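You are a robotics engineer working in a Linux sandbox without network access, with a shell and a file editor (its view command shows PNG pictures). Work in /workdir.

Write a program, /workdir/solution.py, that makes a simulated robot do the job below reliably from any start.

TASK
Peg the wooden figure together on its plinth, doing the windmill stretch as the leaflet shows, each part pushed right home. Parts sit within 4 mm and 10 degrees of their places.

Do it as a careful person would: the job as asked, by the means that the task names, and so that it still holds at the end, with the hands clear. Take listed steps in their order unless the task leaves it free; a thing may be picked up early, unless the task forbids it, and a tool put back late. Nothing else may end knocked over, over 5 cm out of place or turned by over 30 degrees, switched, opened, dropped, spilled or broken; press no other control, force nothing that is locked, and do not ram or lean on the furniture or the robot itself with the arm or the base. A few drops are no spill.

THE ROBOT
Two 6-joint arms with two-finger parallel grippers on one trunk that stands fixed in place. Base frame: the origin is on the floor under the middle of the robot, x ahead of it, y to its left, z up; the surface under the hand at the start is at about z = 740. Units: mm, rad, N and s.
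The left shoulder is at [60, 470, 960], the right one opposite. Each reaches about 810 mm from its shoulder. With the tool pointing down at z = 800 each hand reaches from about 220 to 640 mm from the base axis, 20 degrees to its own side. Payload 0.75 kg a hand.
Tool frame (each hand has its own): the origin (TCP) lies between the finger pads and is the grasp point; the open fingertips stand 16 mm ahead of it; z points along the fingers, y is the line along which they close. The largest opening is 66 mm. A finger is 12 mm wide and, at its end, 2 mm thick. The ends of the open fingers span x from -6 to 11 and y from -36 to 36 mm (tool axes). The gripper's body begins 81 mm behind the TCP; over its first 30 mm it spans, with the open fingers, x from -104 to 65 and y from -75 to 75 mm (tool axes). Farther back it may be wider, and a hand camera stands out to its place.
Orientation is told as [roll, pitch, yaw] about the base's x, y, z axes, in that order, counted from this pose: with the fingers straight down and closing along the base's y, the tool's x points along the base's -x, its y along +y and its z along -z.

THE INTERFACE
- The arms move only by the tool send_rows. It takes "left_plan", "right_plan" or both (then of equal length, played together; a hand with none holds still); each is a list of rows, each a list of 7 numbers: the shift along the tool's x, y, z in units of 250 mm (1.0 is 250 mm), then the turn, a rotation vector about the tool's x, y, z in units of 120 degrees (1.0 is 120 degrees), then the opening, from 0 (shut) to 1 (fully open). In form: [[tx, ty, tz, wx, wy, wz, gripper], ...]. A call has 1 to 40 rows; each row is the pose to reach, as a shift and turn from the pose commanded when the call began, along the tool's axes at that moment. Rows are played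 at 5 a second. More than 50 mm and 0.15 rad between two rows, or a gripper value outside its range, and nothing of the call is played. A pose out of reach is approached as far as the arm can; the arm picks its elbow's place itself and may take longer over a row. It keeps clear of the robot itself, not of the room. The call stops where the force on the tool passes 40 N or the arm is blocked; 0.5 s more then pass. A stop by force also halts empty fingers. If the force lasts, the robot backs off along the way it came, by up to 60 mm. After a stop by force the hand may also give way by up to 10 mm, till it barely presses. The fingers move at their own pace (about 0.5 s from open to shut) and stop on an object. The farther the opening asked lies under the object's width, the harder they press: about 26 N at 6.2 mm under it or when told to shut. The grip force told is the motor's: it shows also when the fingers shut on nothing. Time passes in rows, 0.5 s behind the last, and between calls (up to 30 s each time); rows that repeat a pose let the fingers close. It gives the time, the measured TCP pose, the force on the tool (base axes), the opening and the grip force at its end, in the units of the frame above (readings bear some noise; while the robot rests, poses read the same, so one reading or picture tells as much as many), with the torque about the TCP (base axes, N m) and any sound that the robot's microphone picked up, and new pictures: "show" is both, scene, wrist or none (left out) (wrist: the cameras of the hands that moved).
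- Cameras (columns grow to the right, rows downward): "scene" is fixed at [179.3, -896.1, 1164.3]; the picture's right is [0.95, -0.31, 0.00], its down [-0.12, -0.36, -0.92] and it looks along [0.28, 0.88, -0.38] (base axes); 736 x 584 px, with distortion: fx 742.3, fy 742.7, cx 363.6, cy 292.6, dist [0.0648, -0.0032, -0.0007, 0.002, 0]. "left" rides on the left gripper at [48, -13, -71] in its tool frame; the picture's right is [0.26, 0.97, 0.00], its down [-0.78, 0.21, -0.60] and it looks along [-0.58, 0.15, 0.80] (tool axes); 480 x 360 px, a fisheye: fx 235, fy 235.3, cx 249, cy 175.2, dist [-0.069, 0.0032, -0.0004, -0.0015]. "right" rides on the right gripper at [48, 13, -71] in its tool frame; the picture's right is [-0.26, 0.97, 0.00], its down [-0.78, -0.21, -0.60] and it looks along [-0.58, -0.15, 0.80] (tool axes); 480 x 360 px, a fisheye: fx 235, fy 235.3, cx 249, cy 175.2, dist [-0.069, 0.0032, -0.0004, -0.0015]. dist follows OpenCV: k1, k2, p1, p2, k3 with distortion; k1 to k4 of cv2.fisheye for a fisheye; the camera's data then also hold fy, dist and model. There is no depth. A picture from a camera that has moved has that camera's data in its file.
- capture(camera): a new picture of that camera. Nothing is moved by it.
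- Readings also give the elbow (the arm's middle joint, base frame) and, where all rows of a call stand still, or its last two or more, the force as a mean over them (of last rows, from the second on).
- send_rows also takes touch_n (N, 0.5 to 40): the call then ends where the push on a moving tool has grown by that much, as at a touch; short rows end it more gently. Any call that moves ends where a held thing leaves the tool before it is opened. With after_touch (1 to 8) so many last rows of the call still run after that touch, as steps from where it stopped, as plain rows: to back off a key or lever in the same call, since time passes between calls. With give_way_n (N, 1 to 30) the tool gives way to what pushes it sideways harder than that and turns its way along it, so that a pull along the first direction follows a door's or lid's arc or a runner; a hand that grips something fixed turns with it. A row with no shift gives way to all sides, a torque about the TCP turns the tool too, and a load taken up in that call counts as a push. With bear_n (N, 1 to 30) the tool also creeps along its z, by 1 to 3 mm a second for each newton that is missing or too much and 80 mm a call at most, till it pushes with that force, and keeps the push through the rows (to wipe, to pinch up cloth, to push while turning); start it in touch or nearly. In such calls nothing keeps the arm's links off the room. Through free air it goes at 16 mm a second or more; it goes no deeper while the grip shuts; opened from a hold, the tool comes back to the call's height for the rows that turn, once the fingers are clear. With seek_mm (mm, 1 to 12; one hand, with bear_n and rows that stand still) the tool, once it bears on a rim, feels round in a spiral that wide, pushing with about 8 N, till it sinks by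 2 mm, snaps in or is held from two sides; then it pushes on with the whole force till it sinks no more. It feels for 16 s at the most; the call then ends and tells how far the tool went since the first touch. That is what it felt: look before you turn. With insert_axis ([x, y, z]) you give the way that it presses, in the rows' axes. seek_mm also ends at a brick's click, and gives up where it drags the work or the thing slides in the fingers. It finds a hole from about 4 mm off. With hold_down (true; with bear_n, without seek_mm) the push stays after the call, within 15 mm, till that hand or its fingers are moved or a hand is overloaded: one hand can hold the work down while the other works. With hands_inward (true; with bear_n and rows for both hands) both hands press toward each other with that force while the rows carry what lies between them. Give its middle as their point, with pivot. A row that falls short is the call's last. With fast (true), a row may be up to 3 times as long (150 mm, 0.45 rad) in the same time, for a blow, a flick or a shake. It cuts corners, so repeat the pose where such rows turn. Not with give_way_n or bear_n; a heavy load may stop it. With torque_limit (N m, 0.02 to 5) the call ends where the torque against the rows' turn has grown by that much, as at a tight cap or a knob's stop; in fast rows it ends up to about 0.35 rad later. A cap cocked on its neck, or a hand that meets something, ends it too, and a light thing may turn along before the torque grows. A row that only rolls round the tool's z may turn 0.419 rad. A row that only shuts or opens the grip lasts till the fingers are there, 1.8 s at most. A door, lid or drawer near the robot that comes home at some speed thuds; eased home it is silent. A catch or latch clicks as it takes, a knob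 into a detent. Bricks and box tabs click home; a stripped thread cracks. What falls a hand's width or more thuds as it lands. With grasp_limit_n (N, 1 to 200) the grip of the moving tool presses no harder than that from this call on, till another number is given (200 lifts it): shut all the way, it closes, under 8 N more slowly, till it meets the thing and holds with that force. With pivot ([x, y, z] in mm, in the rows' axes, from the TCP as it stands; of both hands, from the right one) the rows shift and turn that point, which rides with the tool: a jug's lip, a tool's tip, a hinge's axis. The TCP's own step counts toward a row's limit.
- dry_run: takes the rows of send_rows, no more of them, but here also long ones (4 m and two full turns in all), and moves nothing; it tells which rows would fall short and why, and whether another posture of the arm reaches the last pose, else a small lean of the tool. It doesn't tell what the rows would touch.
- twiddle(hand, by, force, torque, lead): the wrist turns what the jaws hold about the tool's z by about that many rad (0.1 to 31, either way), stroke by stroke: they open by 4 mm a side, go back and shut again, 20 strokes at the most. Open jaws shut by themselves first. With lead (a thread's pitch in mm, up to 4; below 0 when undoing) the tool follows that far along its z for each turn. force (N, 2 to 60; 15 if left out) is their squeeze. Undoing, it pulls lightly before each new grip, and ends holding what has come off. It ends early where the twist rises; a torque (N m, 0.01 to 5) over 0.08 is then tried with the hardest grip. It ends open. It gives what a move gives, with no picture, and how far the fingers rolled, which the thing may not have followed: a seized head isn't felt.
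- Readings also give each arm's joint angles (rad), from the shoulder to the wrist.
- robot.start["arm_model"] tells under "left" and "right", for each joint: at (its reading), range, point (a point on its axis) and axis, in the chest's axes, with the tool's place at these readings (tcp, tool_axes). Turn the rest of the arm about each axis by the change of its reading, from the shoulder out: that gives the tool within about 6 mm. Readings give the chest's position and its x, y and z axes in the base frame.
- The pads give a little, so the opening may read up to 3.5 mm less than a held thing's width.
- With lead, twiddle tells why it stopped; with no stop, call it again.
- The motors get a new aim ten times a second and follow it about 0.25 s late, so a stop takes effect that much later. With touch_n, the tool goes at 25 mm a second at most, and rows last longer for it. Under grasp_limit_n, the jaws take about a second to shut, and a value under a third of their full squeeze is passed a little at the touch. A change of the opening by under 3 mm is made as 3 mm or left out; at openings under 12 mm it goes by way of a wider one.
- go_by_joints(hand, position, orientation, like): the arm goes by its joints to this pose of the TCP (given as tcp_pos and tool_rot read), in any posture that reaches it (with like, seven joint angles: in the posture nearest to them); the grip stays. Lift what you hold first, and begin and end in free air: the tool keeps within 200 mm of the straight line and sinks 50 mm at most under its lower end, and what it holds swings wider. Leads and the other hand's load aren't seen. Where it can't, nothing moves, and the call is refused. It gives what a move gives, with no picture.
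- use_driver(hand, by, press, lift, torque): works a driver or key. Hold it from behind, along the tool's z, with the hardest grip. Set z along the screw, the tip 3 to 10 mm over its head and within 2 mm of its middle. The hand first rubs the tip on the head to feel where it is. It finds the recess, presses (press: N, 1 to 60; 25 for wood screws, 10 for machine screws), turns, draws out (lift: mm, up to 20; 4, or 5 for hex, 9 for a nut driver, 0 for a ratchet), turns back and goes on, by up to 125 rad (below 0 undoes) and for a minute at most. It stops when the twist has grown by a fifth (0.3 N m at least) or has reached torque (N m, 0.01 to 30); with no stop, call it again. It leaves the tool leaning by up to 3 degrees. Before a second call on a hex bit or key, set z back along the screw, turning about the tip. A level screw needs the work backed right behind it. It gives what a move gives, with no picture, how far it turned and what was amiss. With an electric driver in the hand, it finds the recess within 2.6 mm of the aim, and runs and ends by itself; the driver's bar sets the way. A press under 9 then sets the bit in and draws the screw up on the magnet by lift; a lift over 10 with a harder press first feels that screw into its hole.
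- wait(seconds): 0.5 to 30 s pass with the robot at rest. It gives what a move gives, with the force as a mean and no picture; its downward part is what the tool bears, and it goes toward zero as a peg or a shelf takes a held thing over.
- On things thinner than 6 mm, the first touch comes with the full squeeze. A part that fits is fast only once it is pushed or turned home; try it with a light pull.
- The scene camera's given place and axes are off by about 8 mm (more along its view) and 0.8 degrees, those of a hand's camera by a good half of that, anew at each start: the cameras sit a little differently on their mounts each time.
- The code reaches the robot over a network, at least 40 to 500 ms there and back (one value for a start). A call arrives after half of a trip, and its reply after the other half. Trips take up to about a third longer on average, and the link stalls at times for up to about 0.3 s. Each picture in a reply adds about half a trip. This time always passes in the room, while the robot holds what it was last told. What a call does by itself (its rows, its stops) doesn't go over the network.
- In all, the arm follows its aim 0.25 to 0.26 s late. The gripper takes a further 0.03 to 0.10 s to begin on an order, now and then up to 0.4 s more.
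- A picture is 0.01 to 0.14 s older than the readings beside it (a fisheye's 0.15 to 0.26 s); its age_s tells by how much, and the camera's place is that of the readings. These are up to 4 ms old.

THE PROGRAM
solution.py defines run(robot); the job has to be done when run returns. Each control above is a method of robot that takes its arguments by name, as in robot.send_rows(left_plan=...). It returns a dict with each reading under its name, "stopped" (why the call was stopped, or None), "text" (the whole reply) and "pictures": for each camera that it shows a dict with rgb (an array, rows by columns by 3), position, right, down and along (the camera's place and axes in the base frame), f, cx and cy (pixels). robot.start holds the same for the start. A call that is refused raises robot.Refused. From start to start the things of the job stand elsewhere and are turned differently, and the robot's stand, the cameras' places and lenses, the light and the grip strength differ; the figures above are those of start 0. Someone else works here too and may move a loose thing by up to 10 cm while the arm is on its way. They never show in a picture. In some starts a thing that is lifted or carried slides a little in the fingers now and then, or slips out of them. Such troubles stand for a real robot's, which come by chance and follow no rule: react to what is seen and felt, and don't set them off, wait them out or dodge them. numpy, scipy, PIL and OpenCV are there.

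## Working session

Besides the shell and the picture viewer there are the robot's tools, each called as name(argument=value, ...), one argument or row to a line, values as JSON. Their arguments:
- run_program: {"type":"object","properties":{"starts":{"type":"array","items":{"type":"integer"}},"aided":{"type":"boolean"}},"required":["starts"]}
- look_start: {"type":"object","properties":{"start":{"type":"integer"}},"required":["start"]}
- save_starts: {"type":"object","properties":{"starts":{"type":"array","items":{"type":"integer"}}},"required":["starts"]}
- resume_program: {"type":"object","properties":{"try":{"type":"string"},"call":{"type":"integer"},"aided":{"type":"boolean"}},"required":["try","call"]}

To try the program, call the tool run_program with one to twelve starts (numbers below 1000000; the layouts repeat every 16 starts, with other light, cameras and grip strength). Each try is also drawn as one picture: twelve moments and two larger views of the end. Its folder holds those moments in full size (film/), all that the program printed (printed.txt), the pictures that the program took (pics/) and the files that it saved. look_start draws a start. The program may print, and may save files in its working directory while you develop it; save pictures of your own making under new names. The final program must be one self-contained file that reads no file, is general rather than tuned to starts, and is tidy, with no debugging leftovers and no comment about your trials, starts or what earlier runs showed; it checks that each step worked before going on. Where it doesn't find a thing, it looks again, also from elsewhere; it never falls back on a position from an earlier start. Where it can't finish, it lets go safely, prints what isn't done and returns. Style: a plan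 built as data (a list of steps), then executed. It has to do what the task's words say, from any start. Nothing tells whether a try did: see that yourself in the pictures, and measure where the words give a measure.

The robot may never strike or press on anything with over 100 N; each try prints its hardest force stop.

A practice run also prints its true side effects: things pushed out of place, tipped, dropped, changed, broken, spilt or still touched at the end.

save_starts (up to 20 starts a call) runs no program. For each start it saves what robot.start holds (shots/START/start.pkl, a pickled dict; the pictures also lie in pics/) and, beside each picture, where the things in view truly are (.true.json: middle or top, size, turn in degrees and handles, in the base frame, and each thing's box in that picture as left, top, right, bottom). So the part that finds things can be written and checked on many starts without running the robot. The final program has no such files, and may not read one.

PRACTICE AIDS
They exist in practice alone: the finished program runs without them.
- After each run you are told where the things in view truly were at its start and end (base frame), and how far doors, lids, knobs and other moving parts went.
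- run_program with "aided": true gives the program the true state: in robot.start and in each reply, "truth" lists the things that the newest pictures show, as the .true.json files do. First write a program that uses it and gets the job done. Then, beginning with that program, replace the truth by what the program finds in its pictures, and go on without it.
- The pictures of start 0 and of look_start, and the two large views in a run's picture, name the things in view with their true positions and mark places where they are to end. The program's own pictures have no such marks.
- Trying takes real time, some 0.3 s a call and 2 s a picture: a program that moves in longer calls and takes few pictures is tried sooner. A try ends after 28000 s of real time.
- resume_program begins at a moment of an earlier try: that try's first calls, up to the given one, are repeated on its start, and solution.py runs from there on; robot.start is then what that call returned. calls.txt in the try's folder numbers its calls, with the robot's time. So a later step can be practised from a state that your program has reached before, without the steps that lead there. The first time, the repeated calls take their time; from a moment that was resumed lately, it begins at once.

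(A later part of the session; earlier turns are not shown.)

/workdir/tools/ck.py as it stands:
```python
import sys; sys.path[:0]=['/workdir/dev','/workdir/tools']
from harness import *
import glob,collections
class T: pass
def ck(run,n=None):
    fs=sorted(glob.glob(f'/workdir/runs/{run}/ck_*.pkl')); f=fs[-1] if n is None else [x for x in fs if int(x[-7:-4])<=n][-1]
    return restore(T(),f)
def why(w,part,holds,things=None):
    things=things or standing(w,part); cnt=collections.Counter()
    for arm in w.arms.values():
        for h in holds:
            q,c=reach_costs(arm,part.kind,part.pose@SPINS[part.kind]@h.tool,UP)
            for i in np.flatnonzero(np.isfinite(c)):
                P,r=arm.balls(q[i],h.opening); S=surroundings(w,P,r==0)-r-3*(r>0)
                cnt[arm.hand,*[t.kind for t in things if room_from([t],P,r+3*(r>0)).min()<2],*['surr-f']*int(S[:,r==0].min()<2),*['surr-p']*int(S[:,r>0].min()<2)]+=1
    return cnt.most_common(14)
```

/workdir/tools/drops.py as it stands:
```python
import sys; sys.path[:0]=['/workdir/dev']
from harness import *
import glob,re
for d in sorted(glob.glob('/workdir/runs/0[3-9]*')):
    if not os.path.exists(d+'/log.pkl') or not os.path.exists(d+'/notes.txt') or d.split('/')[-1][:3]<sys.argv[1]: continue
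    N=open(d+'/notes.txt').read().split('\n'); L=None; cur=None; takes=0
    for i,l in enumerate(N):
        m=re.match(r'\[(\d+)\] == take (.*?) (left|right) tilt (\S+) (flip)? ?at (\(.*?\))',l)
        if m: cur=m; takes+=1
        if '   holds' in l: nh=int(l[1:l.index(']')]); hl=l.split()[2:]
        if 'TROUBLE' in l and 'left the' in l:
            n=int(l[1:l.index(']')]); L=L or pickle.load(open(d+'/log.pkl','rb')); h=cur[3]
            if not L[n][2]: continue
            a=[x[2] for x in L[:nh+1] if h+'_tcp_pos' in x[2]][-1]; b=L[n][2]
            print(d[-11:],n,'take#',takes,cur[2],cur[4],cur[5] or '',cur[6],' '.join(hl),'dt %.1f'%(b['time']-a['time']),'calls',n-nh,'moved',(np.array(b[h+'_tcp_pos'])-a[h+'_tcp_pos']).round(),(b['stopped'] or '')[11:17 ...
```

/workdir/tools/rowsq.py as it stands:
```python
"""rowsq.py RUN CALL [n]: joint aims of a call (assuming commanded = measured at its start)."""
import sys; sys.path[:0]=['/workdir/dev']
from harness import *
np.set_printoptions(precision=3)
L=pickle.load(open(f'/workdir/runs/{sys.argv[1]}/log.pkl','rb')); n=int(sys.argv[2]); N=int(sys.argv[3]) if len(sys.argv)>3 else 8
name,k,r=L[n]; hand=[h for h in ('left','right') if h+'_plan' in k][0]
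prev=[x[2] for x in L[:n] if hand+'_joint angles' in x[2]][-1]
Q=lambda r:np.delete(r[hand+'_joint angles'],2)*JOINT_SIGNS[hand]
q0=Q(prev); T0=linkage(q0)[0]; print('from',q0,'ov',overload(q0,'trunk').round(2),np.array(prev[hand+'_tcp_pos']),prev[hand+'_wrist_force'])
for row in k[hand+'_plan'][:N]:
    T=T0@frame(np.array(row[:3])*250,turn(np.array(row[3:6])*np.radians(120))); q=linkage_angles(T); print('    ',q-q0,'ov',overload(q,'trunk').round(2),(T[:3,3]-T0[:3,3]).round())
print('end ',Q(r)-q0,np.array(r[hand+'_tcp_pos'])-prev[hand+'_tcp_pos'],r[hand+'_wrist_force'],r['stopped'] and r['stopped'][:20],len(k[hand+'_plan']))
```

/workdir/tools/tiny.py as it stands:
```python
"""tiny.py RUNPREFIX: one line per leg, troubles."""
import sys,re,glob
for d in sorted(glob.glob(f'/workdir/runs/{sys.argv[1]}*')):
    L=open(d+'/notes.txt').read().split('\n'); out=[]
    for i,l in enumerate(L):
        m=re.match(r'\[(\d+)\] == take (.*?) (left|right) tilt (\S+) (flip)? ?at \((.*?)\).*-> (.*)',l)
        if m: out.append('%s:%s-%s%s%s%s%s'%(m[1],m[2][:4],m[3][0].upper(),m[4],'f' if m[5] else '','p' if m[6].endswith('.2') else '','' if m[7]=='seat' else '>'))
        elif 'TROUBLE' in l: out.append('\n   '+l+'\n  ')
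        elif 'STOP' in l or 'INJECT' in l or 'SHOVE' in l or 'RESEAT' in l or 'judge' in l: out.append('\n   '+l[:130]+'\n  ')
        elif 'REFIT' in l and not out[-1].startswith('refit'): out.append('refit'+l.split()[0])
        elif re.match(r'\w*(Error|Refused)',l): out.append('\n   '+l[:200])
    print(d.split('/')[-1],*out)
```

run_program(
  starts=[83,88,74,107,69,70,71,73,76,79],
  aided=true,
)

```text
start 83: the program ran to its end; ended at 1361 s after 708 calls; force stops 0; side effects: fig trunk on the floor; picture: runs/037_start83/film.png
truly, at the start (base frame, mm): toy shoe middle [428.0, 56.0, 766.0], turned -14.0 degrees; toy shoe middle [351.0, -138.0, 762.0], turned -1.0 degrees; figure shin middle [391.0, 148.0, 787.0], turned -72.0 degrees; figure shin middle [604.0, -304.0, 787.0], turned -64.0 degrees; figure thigh middle [481.0, 140.0, 789.0], turned -171.0 degrees; figure thigh middle [686.0, -273.0, 789.0], turned 35.0 degrees; hip block middle [668.0, -153.0, 771.0], turned 90.0 degrees; pegged arm middle [650.0, 140.0, 821.0], turned -90.0 degrees; figure trunk middle [598.0, 50.0, 807.0], turned -90.0 degrees; wristband arm middle [660.0, -380.0, 813.0], turned -90.0 degrees; figure head middle [458.0, -281.0, 780.0], turned -66.0 degrees; massage knob middle [391.0, -740.0, 753.0], turned 90.0 degrees; massage knob middle [391.0, -680.0, 753.0], turned 90.0 degrees; massage knob middle [391.0, -800.0, 753.0], turned 90.0 degrees; massage knob middle [391.0, -620.0, 753.0], turned 90.0 degrees; machine housing middle [511.0, -710.0, 765.0], turned -90.0 degrees
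truly, at the end (base frame, mm): toy shoe middle [551.0, -93.0, 784.0], turned -88.0 degrees; toy shoe middle [551.0, -159.0, 784.0], turned -89.0 degrees; figure shin middle [565.0, -158.0, 829.0], turned -60.0 degrees; figure shin middle [565.0, -93.0, 829.0], turned 45.0 degrees; figure thigh middle [565.0, -159.0, 897.0], turned 150.0 degrees; figure thigh middle [566.0, -93.0, 897.0], turned 94.0 degrees; hip block middle [565.0, -125.0, 949.0], turned 90.0 degrees; pegged arm middle [465.0, -125.0, 839.0], turned -173.0 degrees; figure trunk middle [300.0, 205.0, 34.0], turned 5.0 degrees; wristband arm middle [660.0, -380.0, 813.0], turned -90.0 degrees; figure head middle [458.0, -281.0, 780.0], turned -66.0 degrees; kneading disc middle [420.0, -525.0, 751.0], turned -90.0 degrees; massage knob middle [391.0, -620.0, 753.0], turned 90.0 degrees; massage knob middle [391.0, -680.0, 753.0], turned 90.0 degrees; kneading disc middle [538.0, -525.0, 751.0], turned -90.0 degrees; massage knob middle [391.0, -740.0, 753.0], turned 90.0 degrees
not done: trunk, wristband arm, head

start 88: the program ran to its end; ended at 2244 s after 690 calls; force stops 2, the hardest at 43 N; side effects: none; picture: runs/037_start88/film.png
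truly, at the start (base frame, mm): toy shoe middle [443.0, -335.0, 766.0], turned 42.0 degrees; toy shoe middle [328.0, -414.0, 766.0], turned 110.0 degrees; figure shin middle [353.0, 108.0, 787.0], turned -46.0 degrees; figure shin middle [361.0, -343.0, 787.0], turned -69.0 degrees; figure thigh middle [462.0, 113.0, 789.0], turned -156.0 degrees; figure thigh middle [425.0, -412.0, 789.0], turned 147.0 degrees; hip block middle [615.0, -322.0, 771.0], turned -84.0 degrees; pegged arm middle [600.0, 90.0, 821.0], turned -90.0 degrees; figure trunk middle [548.0, 0.0, 807.0], turned -90.0 degrees; wristband arm middle [610.0, -430.0, 813.0], turned -90.0 degrees; figure head middle [524.0, -298.0, 780.0], turned -74.0 degrees; weighted plinth middle [460.0, -175.0, 763.0], turned -90.0 degrees; figure kit board middle [485.0, -175.0, 778.0], turned -90.0 degrees
truly, at the end (base frame, mm): toy shoe middle [508.0, -174.0, 784.0], turned -85.0 degrees; toy shoe middle [498.0, -136.0, 784.0], turned -92.0 degrees; figure shin middle [353.0, 109.0, 787.0], turned -47.0 degrees; figure shin middle [361.0, -342.0, 787.0], turned -69.0 degrees; figure thigh middle [462.0, 114.0, 789.0], turned -156.0 degrees; figure thigh middle [425.0, -411.0, 789.0], turned 147.0 degrees; hip block middle [615.0, -321.0, 771.0], turned -84.0 degrees; pegged arm middle [600.0, 91.0, 821.0], turned -90.0 degrees; figure trunk middle [549.0, 1.0, 807.0], turned -90.0 degrees; wristband arm middle [610.0, -429.0, 813.0], turned -90.0 degrees; figure head middle [524.0, -297.0, 780.0], turned -74.0 degrees; kneading disc middle [370.0, -575.0, 751.0], turned -90.0 degrees; massage knob middle [341.0, -670.0, 753.0], turned 90.0 degrees; kneading disc middle [488.0, -575.0, 751.0], turned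 -90.0 degrees; massage knob middle [341.0, -730.0, 753.0], turned 90.0 degrees; idler gear middle [595.0, -560.0, 750.0], turned -90.0 degrees
not done: left shoe, left shin, right shin, left thigh, right thigh, hip block, pegged arm, trunk, wristband arm, head

start 74: the program ran to its end; ended at 1374 s after 802 calls; force stops 0; side effects: none; picture: runs/037_start74/film.png
truly, at the start (base frame, mm): toy shoe middle [325.0, 51.0, 766.0], turned 73.0 degrees; toy shoe middle [402.0, -294.0, 766.0], turned 5.0 degrees; figure shin middle [426.0, 196.0, 787.0], turned -46.0 degrees; figure shin middle [534.0, -373.0, 787.0], turned -87.0 degrees; figure thigh middle [525.0, 202.0, 789.0], turned -98.0 degrees; figure thigh middle [338.0, -323.0, 789.0], turned 38.0 degrees; hip block middle [583.0, -228.0, 771.0], turned 176.0 degrees; pegged arm middle [600.0, 190.0, 821.0], turned -90.0 degrees; figure trunk middle [548.0, 100.0, 807.0], turned -90.0 degrees; wristband arm middle [610.0, -330.0, 813.0], turned -90.0 degrees; figure head middle [416.0, 66.0, 780.0], turned -52.0 degrees; weighted plinth middle [460.0, -75.0, 763.0], turned -90.0 degrees; figure kit board middle [485.0, -75.0, 778.0], turned -90.0 degrees
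truly, at the end (base frame, mm): toy shoe middle [501.0, -108.0, 784.0], turned -90.0 degrees; toy shoe middle [502.0, -42.0, 784.0], turned -89.0 degrees; figure shin middle [516.0, -108.0, 829.0], turned -83.0 degrees; figure shin middle [516.0, -42.0, 829.0], turned -8.0 degrees; figure thigh middle [516.0, -42.0, 897.0], turned -58.0 degrees; figure thigh middle [516.0, -108.0, 897.0], turned 177.0 degrees; hip block middle [516.0, -75.0, 949.0], turned -90.0 degrees; pegged arm middle [416.0, -75.0, 839.0], turned -48.0 degrees; figure trunk middle [454.0, -75.0, 959.0], turned -90.0 degrees; wristband arm middle [416.0, -75.0, 1071.0], turned 17.0 degrees; figure head middle [358.0, -75.0, 962.0], turned -94.0 degrees; kneading disc middle [370.0, -475.0, 751.0], turned -90.0 degrees; massage knob middle [341.0, -570.0, 753.0], turned 90.0 degrees; massage knob middle [341.0, -630.0, 753.0], turned 90.0 degrees; kneading disc middle [488.0, -475.0, 751.0], turned -90.0 degrees; massage knob middle [341.0, -690.0, 753.0], turned 90.0 degrees
the figure is built

start 107: the program ran to its end; ended at 2376 s after 1035 calls; force stops 0; side effects: fig thigh l was dropped, not set down; fig trunk was dropped, not set down; picture: runs/037_start107/film.png
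truly, at the start (base frame, mm): toy shoe middle [390.0, 98.0, 766.0], turned 174.0 degrees; toy shoe middle [486.0, -424.0, 766.0], turned -61.0 degrees; figure shin middle [279.0, -247.0, 787.0], turned -169.0 degrees; figure shin middle [401.0, -285.0, 787.0], turned -38.0 degrees; figure thigh middle [649.0, 89.0, 759.0], turned -86.0 degrees; figure thigh middle [267.0, -318.0, 789.0], turned -88.0 degrees; hip block middle [550.0, -320.0, 771.0], turned -90.0 degrees; pegged arm middle [550.0, 90.0, 821.0], turned -90.0 degrees; figure trunk middle [498.0, 0.0, 807.0], turned -90.0 degrees; wristband arm middle [560.0, -430.0, 813.0], turned -90.0 degrees; figure head middle [357.0, -343.0, 780.0], turned 95.0 degrees; weighted plinth middle [410.0, -175.0, 763.0], turned -90.0 degrees; figure kit board middle [435.0, -175.0, 778.0], turned -90.0 degrees; kneading disc middle [438.0, -575.0, 751.0], turned -90.0 degrees; kneading disc middle [320.0, -575.0, 751.0], turned -90.0 degrees; idler gear middle [545.0, -560.0, 750.0], turned -90.0 degrees
truly, at the end (base frame, mm): toy shoe middle [520.0, -227.0, 768.0], turned -146.0 degrees; toy shoe middle [452.0, -142.0, 784.0], turned -90.0 degrees; figure shin middle [543.0, -187.0, 765.0], turned -53.0 degrees; figure shin middle [534.0, -156.0, 768.0], turned 175.0 degrees; figure thigh middle [600.0, -143.0, 768.0], turned 139.0 degrees; figure thigh middle [501.0, 113.0, 768.0], turned 116.0 degrees; hip block middle [647.0, -28.0, 760.0], turned 95.0 degrees; pegged arm middle [365.0, -175.0, 839.0], turned -149.0 degrees; figure trunk middle [432.0, 16.0, 785.0], turned -116.0 degrees; wristband arm middle [560.0, -430.0, 813.0], turned -90.0 degrees; figure head middle [357.0, -343.0, 780.0], turned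 95.0 degrees; kneading disc middle [320.0, -575.0, 751.0], turned -90.0 degrees; kneading disc middle [438.0, -575.0, 751.0], turned -90.0 degrees; massage knob middle [291.0, -670.0, 753.0], turned 90.0 degrees
not done: right shoe, left shin, right shin, left thigh, right thigh, hip block, trunk, wristband arm, head

start 69: the program ran to its end; ended at 1163 s after 709 calls; force stops 0; side effects: none; picture: runs/037_start69/film.png
truly, at the start (base frame, mm): toy shoe middle [407.0, 239.0, 766.0], turned -93.0 degrees; toy shoe middle [652.0, -288.0, 762.0], turned -88.0 degrees; figure shin middle [326.0, 7.0, 787.0], turned 120.0 degrees; figure shin middle [361.0, -288.0, 779.0], turned 3.0 degrees; figure thigh middle [402.0, 167.0, 789.0], turned -27.0 degrees; figure thigh middle [507.0, -210.0, 789.0], turned 115.0 degrees; hip block middle [591.0, -124.0, 771.0], turned 85.0 degrees; pegged arm middle [600.0, 290.0, 821.0], turned -90.0 degrees; figure trunk middle [548.0, 200.0, 807.0], turned -90.0 degrees; wristband arm middle [610.0, -230.0, 813.0], turned -90.0 degrees; figure head middle [320.0, 72.0, 780.0], turned 15.0 degrees; weighted plinth middle [460.0, 25.0, 763.0], turned -90.0 degrees; figure kit board middle [485.0, 25.0, 778.0], turned -90.0 degrees; kneading disc middle [370.0, -375.0, 751.0], turned -90.0 degrees; kneading disc middle [488.0, -375.0, 751.0], turned -90.0 degrees; idler gear middle [595.0, -360.0, 750.0], turned -90.0 degrees
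truly, at the end (base frame, mm): toy shoe middle [502.0, 59.0, 784.0], turned -92.0 degrees; toy shoe middle [502.0, -8.0, 784.0], turned -88.0 degrees; figure shin middle [516.0, 58.0, 829.0], turned -179.0 degrees; figure shin middle [516.0, -8.0, 829.0], turned 143.0 degrees; figure thigh middle [516.0, 58.0, 897.0], turned -122.0 degrees; figure thigh middle [515.0, -8.0, 897.0], turned -119.0 degrees; hip block middle [515.0, 25.0, 949.0], turned -91.0 degrees; pegged arm middle [415.0, 25.0, 839.0], turned -24.0 degrees; figure trunk middle [454.0, 25.0, 960.0], turned -90.0 degrees; wristband arm middle [416.0, 25.0, 1071.0], turned -115.0 degrees; figure head middle [358.0, 25.0, 962.0], turned 97.0 degrees; massage knob middle [341.0, -470.0, 753.0], turned 90.0 degrees; massage knob middle [341.0, -530.0, 753.0], turned 90.0 degrees; massage knob middle [341.0, -590.0, 753.0], turned 90.0 degrees; kneading disc middle [370.0, -375.0, 751.0], turned -90.0 degrees; massage knob middle [341.0, -650.0, 753.0], turned 90.0 degrees
the figure is built

start 70: the program ran to its end; ended at 1676 s after 949 calls; force stops 0; side effects: none; picture: runs/037_start70/film.png
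truly, at the start (base frame, mm): toy shoe middle [369.0, 241.0, 763.0], turned 167.0 degrees; toy shoe middle [442.0, -266.0, 766.0], turned 167.0 degrees; figure shin middle [459.0, 142.0, 787.0], turned 25.0 degrees; figure shin middle [372.0, -69.0, 787.0], turned -132.0 degrees; figure thigh middle [583.0, 221.0, 789.0], turned 97.0 degrees; figure thigh middle [368.0, -296.0, 789.0], turned 124.0 degrees; hip block middle [679.0, -210.0, 771.0], turned -94.0 degrees; pegged arm middle [650.0, 190.0, 821.0], turned -90.0 degrees; figure trunk middle [598.0, 100.0, 807.0], turned -90.0 degrees; wristband arm middle [660.0, -330.0, 813.0], turned -90.0 degrees; figure head middle [370.0, -215.0, 780.0], turned -137.0 degrees; weighted plinth middle [510.0, -75.0, 763.0], turned -90.0 degrees; figure kit board middle [535.0, -75.0, 778.0], turned -90.0 degrees
truly, at the end (base frame, mm): toy shoe middle [551.0, -108.0, 784.0], turned -89.0 degrees; toy shoe middle [551.0, -41.0, 784.0], turned -89.0 degrees; figure shin middle [565.0, -107.0, 829.0], turned -108.0 degrees; figure shin middle [565.0, -41.0, 829.0], turned 165.0 degrees; figure thigh middle [565.0, -107.0, 897.0], turned 67.0 degrees; figure thigh middle [565.0, -41.0, 897.0], turned 49.0 degrees; hip block middle [565.0, -73.0, 949.0], turned 90.0 degrees; pegged arm middle [465.0, -75.0, 839.0], turned -116.0 degrees; figure trunk middle [503.0, -74.0, 959.0], turned -89.0 degrees; wristband arm middle [465.0, -75.0, 1071.0], turned 8.0 degrees; figure head middle [407.0, -75.0, 962.0], turned -101.0 degrees; massage knob middle [391.0, -570.0, 753.0], turned 90.0 degrees; kneading disc middle [420.0, -475.0, 751.0], turned -90.0 degrees; massage knob middle [391.0, -630.0, 753.0], turned 90.0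 degrees; massage knob middle [391.0, -690.0, 753.0], turned 90.0 degrees
the figure is built

start 71: the program ran to its end; ended at 1306 s after 747 calls; force stops 0; side effects: none; picture: runs/037_start71/film.png
truly, at the start (base frame, mm): toy shoe middle [378.0, 214.0, 766.0], turned 37.0 degrees; toy shoe middle [560.0, -332.0, 766.0], turned -174.0 degrees; figure shin middle [379.0, 143.0, 787.0], turned 56.0 degrees; figure shin middle [408.0, -206.0, 787.0], turned -30.0 degrees; figure thigh middle [357.0, 80.0, 789.0], turned -5.0 degrees; figure thigh middle [702.0, -349.0, 776.0], turned -104.0 degrees; hip block middle [613.0, -127.0, 771.0], turned -99.0 degrees; pegged arm middle [600.0, 190.0, 821.0], turned -90.0 degrees; figure trunk middle [548.0, 100.0, 807.0], turned -90.0 degrees; wristband arm middle [610.0, -330.0, 813.0], turned -90.0 degrees; figure head middle [355.0, -344.0, 780.0], turned 30.0 degrees; massage knob middle [341.0, -750.0, 753.0], turned 90.0 degrees; massage knob middle [341.0, -690.0, 753.0], turned 90.0 degrees; massage knob middle [341.0, -630.0, 753.0], turned 90.0 degrees; machine housing middle [461.0, -660.0, 765.0], turned -90.0 degrees; massage knob middle [341.0, -570.0, 753.0], turned 90.0 degrees
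truly, at the end (base frame, mm): toy shoe middle [502.0, -108.0, 784.0], turned -89.0 degrees; toy shoe middle [502.0, -42.0, 784.0], turned -88.0 degrees; figure shin middle [516.0, -107.0, 829.0], turned 48.0 degrees; figure shin middle [516.0, -41.0, 829.0], turned 44.0 degrees; figure thigh middle [516.0, -41.0, 897.0], turned -99.0 degrees; figure thigh middle [516.0, -107.0, 897.0], turned -39.0 degrees; hip block middle [516.0, -74.0, 949.0], turned 89.0 degrees; pegged arm middle [416.0, -75.0, 839.0], turned -49.0 degrees; figure trunk middle [454.0, -74.0, 959.0], turned -90.0 degrees; wristband arm middle [416.0, -75.0, 1071.0], turned -24.0 degrees; figure head middle [358.0, -75.0, 962.0], turned -87.0 degrees; kneading disc middle [370.0, -475.0, 751.0], turned -90.0 degrees; massage knob middle [341.0, -570.0, 753.0], turned 90.0 degrees; massage knob middle [341.0, -630.0, 753.0], turned 90.0 degrees; kneading disc middle [488.0, -475.0, 751.0], turned -90.0 degrees; massage knob middle [341.0, -690.0, 753.0], turned 90.0 degrees
the figure is built

start 73: the program ran to its end; ended at 1447 s after 754 calls; force stops 0; side effects: none; picture: runs/037_start73/film.png
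truly, at the start (base frame, mm): toy shoe middle [323.0, -106.0, 766.0], turned -172.0 degrees; toy shoe middle [523.0, -206.0, 766.0], turned 146.0 degrees; figure shin middle [329.0, 115.0, 787.0], turned -3.0 degrees; figure shin middle [594.0, 5.0, 787.0], turned -5.0 degrees; figure thigh middle [486.0, 217.0, 789.0], turned 13.0 degrees; figure thigh middle [627.0, -105.0, 789.0], turned 55.0 degrees; hip block middle [600.0, -220.0, 771.0], turned -90.0 degrees; pegged arm middle [600.0, 190.0, 821.0], turned -90.0 degrees; figure trunk middle [438.0, 69.0, 789.0], turned 86.0 degrees; wristband arm middle [610.0, -330.0, 813.0], turned -90.0 degrees; figure head middle [561.0, -357.0, 780.0], turned 86.0 degrees; massage knob middle [341.0, -750.0, 753.0], turned 90.0 degrees; massage knob middle [341.0, -690.0, 753.0], turned 90.0 degrees; massage knob middle [341.0, -630.0, 753.0], turned 90.0 degrees; massage knob middle [341.0, -570.0, 753.0], turned 90.0 degrees; machine housing middle [461.0, -660.0, 765.0], turned -90.0 degrees
truly, at the end (base frame, mm): toy shoe middle [502.0, -42.0, 784.0], turned -90.0 degrees; toy shoe middle [502.0, -108.0, 784.0], turned -90.0 degrees; figure shin middle [516.0, -42.0, 829.0], turned -34.0 degrees; figure shin middle [516.0, -108.0, 829.0], turned -99.0 degrees; figure thigh middle [516.0, -42.0, 897.0], turned 63.0 degrees; figure thigh middle [516.0, -108.0, 897.0], turned 54.0 degrees; hip block middle [516.0, -75.0, 949.0], turned 90.0 degrees; pegged arm middle [416.0, -75.0, 839.0], turned -54.0 degrees; figure trunk middle [454.0, -75.0, 960.0], turned -90.0 degrees; wristband arm middle [416.0, -75.0, 1071.0], turned 22.0 degrees; figure head middle [358.0, -75.0, 961.0], turned -88.0 degrees; kneading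 disc middle [370.0, -475.0, 751.0], turned -90.0 degrees; massage knob middle [341.0, -570.0, 753.0], turned 90.0 degrees; massage knob middle [341.0, -630.0, 753.0], turned 90.0 degrees; kneading disc middle [488.0, -475.0, 751.0], turned -90.0 degrees; massage knob middle [341.0, -690.0, 753.0], turned 90.0 degrees
the figure is built

start 76: the program ran to its end; ended at 1205 s after 816 calls; force stops 0; side effects: none; picture: runs/037_start76/film.png
truly, at the start (base frame, mm): toy shoe middle [591.0, -65.0, 766.0], turned -169.0 degrees; toy shoe middle [545.0, -356.0, 766.0], turned 174.0 degrees; figure shin middle [533.0, 223.0, 787.0], turned -161.0 degrees; figure shin middle [438.0, -209.0, 787.0], turned 12.0 degrees; figure thigh middle [646.0, 133.0, 789.0], turned 77.0 degrees; figure thigh middle [320.0, -151.0, 789.0], turned -17.0 degrees; hip block middle [600.0, -220.0, 771.0], turned -90.0 degrees; pegged arm middle [600.0, 190.0, 821.0], turned -90.0 degrees; figure trunk middle [488.0, 67.0, 789.0], turned 85.0 degrees; wristband arm middle [610.0, -330.0, 813.0], turned -90.0 degrees; figure head middle [319.0, -65.0, 780.0], turned -14.0 degrees; weighted plinth middle [460.0, -75.0, 763.0], turned -90.0 degrees; figure kit board middle [485.0, -75.0, 778.0], turned -90.0 degrees; kneading disc middle [370.0, -475.0, 751.0], turned -90.0 degrees; kneading disc middle [488.0, -475.0, 751.0], turned -90.0 degrees; idler gear middle [595.0, -460.0, 750.0], turned -90.0 degrees
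truly, at the end (base frame, mm): toy shoe middle [502.0, -109.0, 784.0], turned -88.0 degrees; toy shoe middle [502.0, -42.0, 784.0], turned -90.0 degrees; figure shin middle [516.0, -108.0, 829.0], turned 174.0 degrees; figure shin middle [516.0, -41.0, 829.0], turned 140.0 degrees; figure thigh middle [516.0, -108.0, 897.0], turned 92.0 degrees; figure thigh middle [516.0, -41.0, 897.0], turned -158.0 degrees; hip block middle [516.0, -74.0, 949.0], turned 90.0 degrees; pegged arm middle [416.0, -75.0, 839.0], turned -108.0 degrees; figure trunk middle [454.0, -75.0, 960.0], turned -90.0 degrees; wristband arm middle [416.0, -75.0, 1071.0], turned -34.0 degrees; figure head middle [358.0, -75.0, 961.0], turned 85.0 degrees; massage knob middle [341.0, -570.0, 753.0], turned 90.0 degrees; kneading disc middle [370.0, -475.0, 751.0], turned -90.0 degrees; massage knob middle [341.0, -630.0, 753.0], turned 90.0 degrees; kneading disc middle [488.0, -475.0, 751.0], turned -90.0 degrees; massage knob middle [341.0, -690.0, 753.0], turned 90.0 degrees
the figure is built

start 79: the program ran to its end; ended at 1028 s after 667 calls; force stops 0; side effects: none; picture: runs/037_start79/film.png
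truly, at the start (base frame, mm): toy shoe middle [360.0, 94.0, 766.0], turned 5.0 degrees; toy shoe middle [423.0, -417.0, 766.0], turned -2.0 degrees; figure shin middle [435.0, 32.0, 787.0], turned -92.0 degrees; figure shin middle [331.0, -168.0, 787.0], turned -113.0 degrees; figure thigh middle [651.0, 137.0, 789.0], turned -89.0 degrees; figure thigh middle [405.0, -240.0, 789.0], turned -163.0 degrees; hip block middle [536.0, -274.0, 771.0], turned 87.0 degrees; pegged arm middle [600.0, 140.0, 821.0], turned -90.0 degrees; figure trunk middle [548.0, 50.0, 807.0], turned -90.0 degrees; wristband arm middle [610.0, -380.0, 813.0], turned -90.0 degrees; figure head middle [623.0, -127.0, 780.0], turned -10.0 degrees; weighted plinth middle [460.0, -125.0, 763.0], turned -90.0 degrees; figure kit board middle [485.0, -125.0, 778.0], turned -90.0 degrees; kneading disc middle [370.0, -525.0, 751.0], turned -90.0 degrees; kneading disc middle [488.0, -525.0, 751.0], turned -90.0 degrees; idler gear middle [595.0, -510.0, 750.0], turned -90.0 degrees
truly, at the end (base frame, mm): toy shoe middle [503.0, -158.0, 784.0], turned -90.0 degrees; toy shoe middle [502.0, -92.0, 784.0], turned -90.0 degrees; figure shin middle [517.0, -158.0, 829.0], turned -118.0 degrees; figure shin middle [516.0, -92.0, 829.0], turned -62.0 degrees; figure thigh middle [517.0, -158.0, 897.0], turned 174.0 degrees; figure thigh middle [516.0, -92.0, 897.0], turned -73.0 degrees; hip block middle [516.0, -124.0, 949.0], turned 90.0 degrees; pegged arm middle [416.0, -126.0, 839.0], turned -65.0 degrees; figure trunk middle [455.0, -125.0, 959.0], turned -89.0 degrees; wristband arm middle [416.0, -126.0, 1071.0], turned -8.0 degrees; figure head middle [358.0, -126.0, 961.0], turned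 96.0 degrees; kneading disc middle [370.0, -525.0, 751.0], turned -90.0 degrees; massage knob middle [341.0, -620.0, 753.0], turned 90.0 degrees; massage knob middle [341.0, -680.0, 753.0], turned 90.0 degrees; kneading disc middle [488.0, -525.0, 751.0], turned -90.0 degrees; massage knob middle [341.0, -740.0, 753.0], turned 90.0 degrees
the figure is built
```

```bash
cd /workdir; rm dev/drops.txt
python3 tools/tiny.py 037 | grep -v 'judge\|^ *$' | sed 's/; the commanded.*//; s/refit\[[0-9]*\]//g' | cut -c1-330 | grep -v '^ *$' | grep -v 'TROUBLE injected\|  STOP' | awk 'length($0)>0' | head -150
```

```text
037_start107 19:shoe-R45 58:shoe-L0> 96:shoe-R0 142:shin-R45 185:shin-R45 224:thig-R30 261:pegg-L30> 294:thig-L117>  325:thig-R60f 
   [343] INJECT DROP thigh [351.6  44.9 885.6]
   356:thig-R60 400:hip -R10 441:pegg-R60 488:trun-R55 
   [503] INJECT DROP trunk [ 430.3 -117.4 1017.6]
   518:trun-L120> 
   [533] TROUBLE the left arm stopped: stopped in row 22 (left hand): the held thing left the tool
   [543] RESEAT
   543:hip -R30>  572:trun-R120> 
   [594] TROUBLE the right arm stopped: stopped in row 23 (right hand): the held thing left the tool
    655:shoe-R30> 
   [665] TROUBLE the fingers missed the shoe
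   696:shoe-R45> 
   [709] TROUBLE the fingers missed the shoe
   [770] TROUBLE no shoe is to be seen
   [821] TROUBLE no shoe is to be seen
   [878] TROUBLE no shoe is to be seen
   [928] TROUBLE no shoe is to be seen
   [981] TROUBLE no shoe is to be seen
   [1034] TROUBLE no shoe is to be seen
037_start69 34:shoe-L45  107:shoe-R30p> 138:shoe-R45  208:shin-L30 251:shin-R45 297:thig-L45 337:thig-R45 394:hip -R30p> 
   [409] INJECT DROP hip block [ 473.4 -171.5  911.9]
   418:hip -R50 475:pegg-L60 518:trun-L25 580:wris-R60 
   [596] INJECT DROP wristband arm [ 572.7 -196.9  895.1]
   609:wris-R45 645:head-R30 
037_start70 24:shoe-R45 67:shoe-L30f> 
   [91] INJECT DROP shoe [434.3 140.2 911.8]
   101:shoe-L15f> 136:shoe-R45 184:shin-R45 233:shin-R60  
   [235] TROUBLE the shin is not where it should be
   246:shin-L81> 288:shin-L75> 323:shin-L75> 354:shin-R45 
   [380] INJECT DROP shin [436.4  69.7 906.9]
   395:shin-L105> 427:shin-L60p> 458:shin-R30 503:thig-R45 545:thig-L15> 583:thig-R30 625:hip -R30p> 661:hip -R50 709:pegg-L60 758:trun-L55> 793:trun-R55 836:wris-R60 878:head-R30 
037_start71 27:shoe-R10p>  
   [30] TROUBLE the shoe is not where it should be
   34:shoe-R10p> 
   [55] INJECT DROP shoe [ 543.4 -287.3  795.2]
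   64:shoe-R45 103:shoe-L10p> 139:shoe-R30f 188:shin-R45 228:shin-L15> 262:shin-R30 302:thig-L45 344:thig-R85> 386:thig-R45 427:hip -R45p> 464:hip -R40 505:pegg-L45 546:trun-L35> 
   [561] INJECT DROP trunk [540.8  98.7 846. ]
   [566] TROUBLE the left arm stopped: stopped in row 2 (left hand): the held thing left the tool
   572:trun-L25> 609:trun-R55 649:wris-R60 692:head-R30 
037_start73 30:shoe-R30f 120:shoe-R0 161:shin-R30 201:shin-L45p> 235:shin-R45 277:thig-L45 337:thig-R45 385:hip -R10p> 421:hip -R40 477:pegg-L45 520:trun-L25> 556:trun-R55  
   [578] INJECT DROP trunk [376.9  38.3 821.8]
   [583] TROUBLE the right arm stopped: stopped in row 10 (right hand): the held thing left the tool
   593:trun-R45 637:wris-R60 680:head-R30 
037_start74 19:shoe-R-30> 53:shoe-R45 108:shoe-R0 
   [130] INJECT DROP shoe [342.9  34.  852.9]
   143:shoe-R15f 207:shin-R45 250:shin-L0> 284:shin-R30 331:thig-L45 377:thig-R45 417:hip -R30 
   [432] INJECT DROP hip block [ 596.2 -257.1  869.8]
   445:hip -R40 558:pegg-L45 595:trun-L35> 631:trun-R55 678:wris-R60 724:head-L30 
037_start76 31:shoe-R-15> 
   [50] INJECT DROP shoe [ 425.4 -276.2  936.5]
   57:shoe-R10p> 93:shoe-R45 128:shoe-R30p> 160:shoe-R45 203:shin-R45 
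   [218] INJECT DROP shin [ 441.8 -203.5  874.6]
   231:shin-R30 277:shin-L15> 313:shin-R30 353:thig-R45  393:thig-L45p> 425:thig-R30 475:hip -R30p> 507:hip -R40  569:pegg-L60 620:trun-L15>  661:trun-R55 704:wris-R60 743:head-R15 
037_start79 24:shoe-R15f 
   [41] INJECT DROP shoe [ 490.3 -135.6  922.1]
   54:shoe-R30 102:shoe-R30f 144:shin-R45 199:shin-R45 238:thig-R45 276:thig-L60p> 312:thig-R30 358:hip -R20 
   [379] INJECT DROP hip block [ 527.6 -244.8 1000.4]
   392:hip -R30 430:pegg-L45 483:trun-L55> 516:trun-R45 559:wris-R60  600:head-R60 
037_start83 22:hip -R30p> 
   [37] INJECT DROP hip block [ 654.8 -183.6  850.1]
   46:shoe-R45 
   [61] INJECT DROP shoe [448.6  48.3 930.3]
   74:shoe-R45 113:shoe-R10p> 143:shoe-R45 183:shin-R45 223:shin-R45 262:thig-R45 310:thig-L0> 343:thig-R30 381:hip -R45p> 414:hip -R50 451:pegg-L60 492:trun-L55>  
   [539] TROUBLE the trunk is not where it should be
   546:trun-R55 
   [561] TROUBLE the right arm stopped: stopped in row 12 (right hand): the held thing left the tool
   [592] TROUBLE no trunk is to be seen
   [615] TROUBLE no trunk is to be seen
   [638] TROUBLE no trunk is to be seen
   [661] TROUBLE no trunk is to be seen
   [684] TROUBLE no trunk is to be seen
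   [707] TROUBLE no trunk is to be seen
037_start88 112:shoe-R0  
   [116] TROUBLE the shoe is not where it should be
   156:shoe-R0f  230:shoe-R10p>  
   [271] TROUBLE the right arm stopped: stopped in row 4 (right hand): the force on the tool passed its limit at 43 N (the readings are from after the stop)
   [277] INJECT DROP shoe [ 518.4 -392.5  908.4]
   321:shoe-R30p>  
   [353] TROUBLE the right arm stopped: stopped in row 3 (right hand): the force on the tool passed its limit at 40 N (the readings are from after the stop)
    411:shoe-R45  
   [494] TROUBLE the figure leans and cannot be reached
   [532] TROUBLE the figure leans and cannot be reached
   [573] TROUBLE the figure leans and cannot be reached
   [611] TROUBLE the figure leans and cannot be reached
   [653] TROUBLE the figure leans and cannot be reached
   [689] TROUBLE the figure leans and cannot be reached
```

```bash
cd /workdir; cat solution.py; ls; ls dev tools; wc -l dev/*.py; cat tools/build.py
```

```text
import sys; sys.path.insert(0,'/workdir/dev')
from harness import run_logged as run
dev
dev_028
dev_032
dev_035
dev_037
old
pics
runs
shots
solution.py
start0
tools
view
dev:
__pycache__
arm.py
belief.py
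built.py
cam.py
exp1.py
find.py
geom.py
handle.py
harness.py
holds.py
job.py
kit.py
lib.py
room.py
tap.py
world.py

tools:
P.json
armfit.py
armfit2.py
ba.py
bp.pkl
brief.py
build.py
calls.py
ck.py
dropdbg.py
drops.py
droptest.py
findtest.py
finger.pkl
fingerfit.py
fingerfit2.py
fitshape.py
fittrunk.py
hook_grip.py
hull.npy
insptest.py
lifts.py
mont.py
moves.py
ortho.py
ov.py
plantest.py
plot.py
poses.pkl
pshapes.py
regtest.py
rowsq.py
sub.py
summ.py
tiny.py
tries.py
tucktest.py
   196 dev/arm.py
   113 dev/belief.py
  2479 dev/built.py
   226 dev/cam.py
    70 dev/exp1.py
   325 dev/find.py
   235 dev/geom.py
   436 dev/handle.py
   145 dev/harness.py
   259 dev/holds.py
   248 dev/job.py
    96 dev/kit.py
    78 dev/lib.py
   168 dev/room.py
    39 dev/tap.py
   177 dev/world.py
  5290 total
"""Concatenates the modules into one file."""
import re,sys,os
ORDER=['geom','cam','kit','belief','arm','world','room','holds','find','handle','job']
def build():
    out=[]
    for m in ORDER:
        p=f'/workdir/dev/{m}.py'
        if os.path.exists(p): out.append(re.sub(r'^from (%s) import \*\n+'%'|'.join(ORDER),'',open(p).read(),flags=re.M).strip('\n'))
    return '\n\n\n'.join(out)+'\n'
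if __name__=='__main__':
    s=build(); open('/workdir/dev/built.py','w').write(s)
    if 'final' in sys.argv: open('/workdir/solution.py','w').write(s)
    print(len(s.splitlines()),'lines')
```

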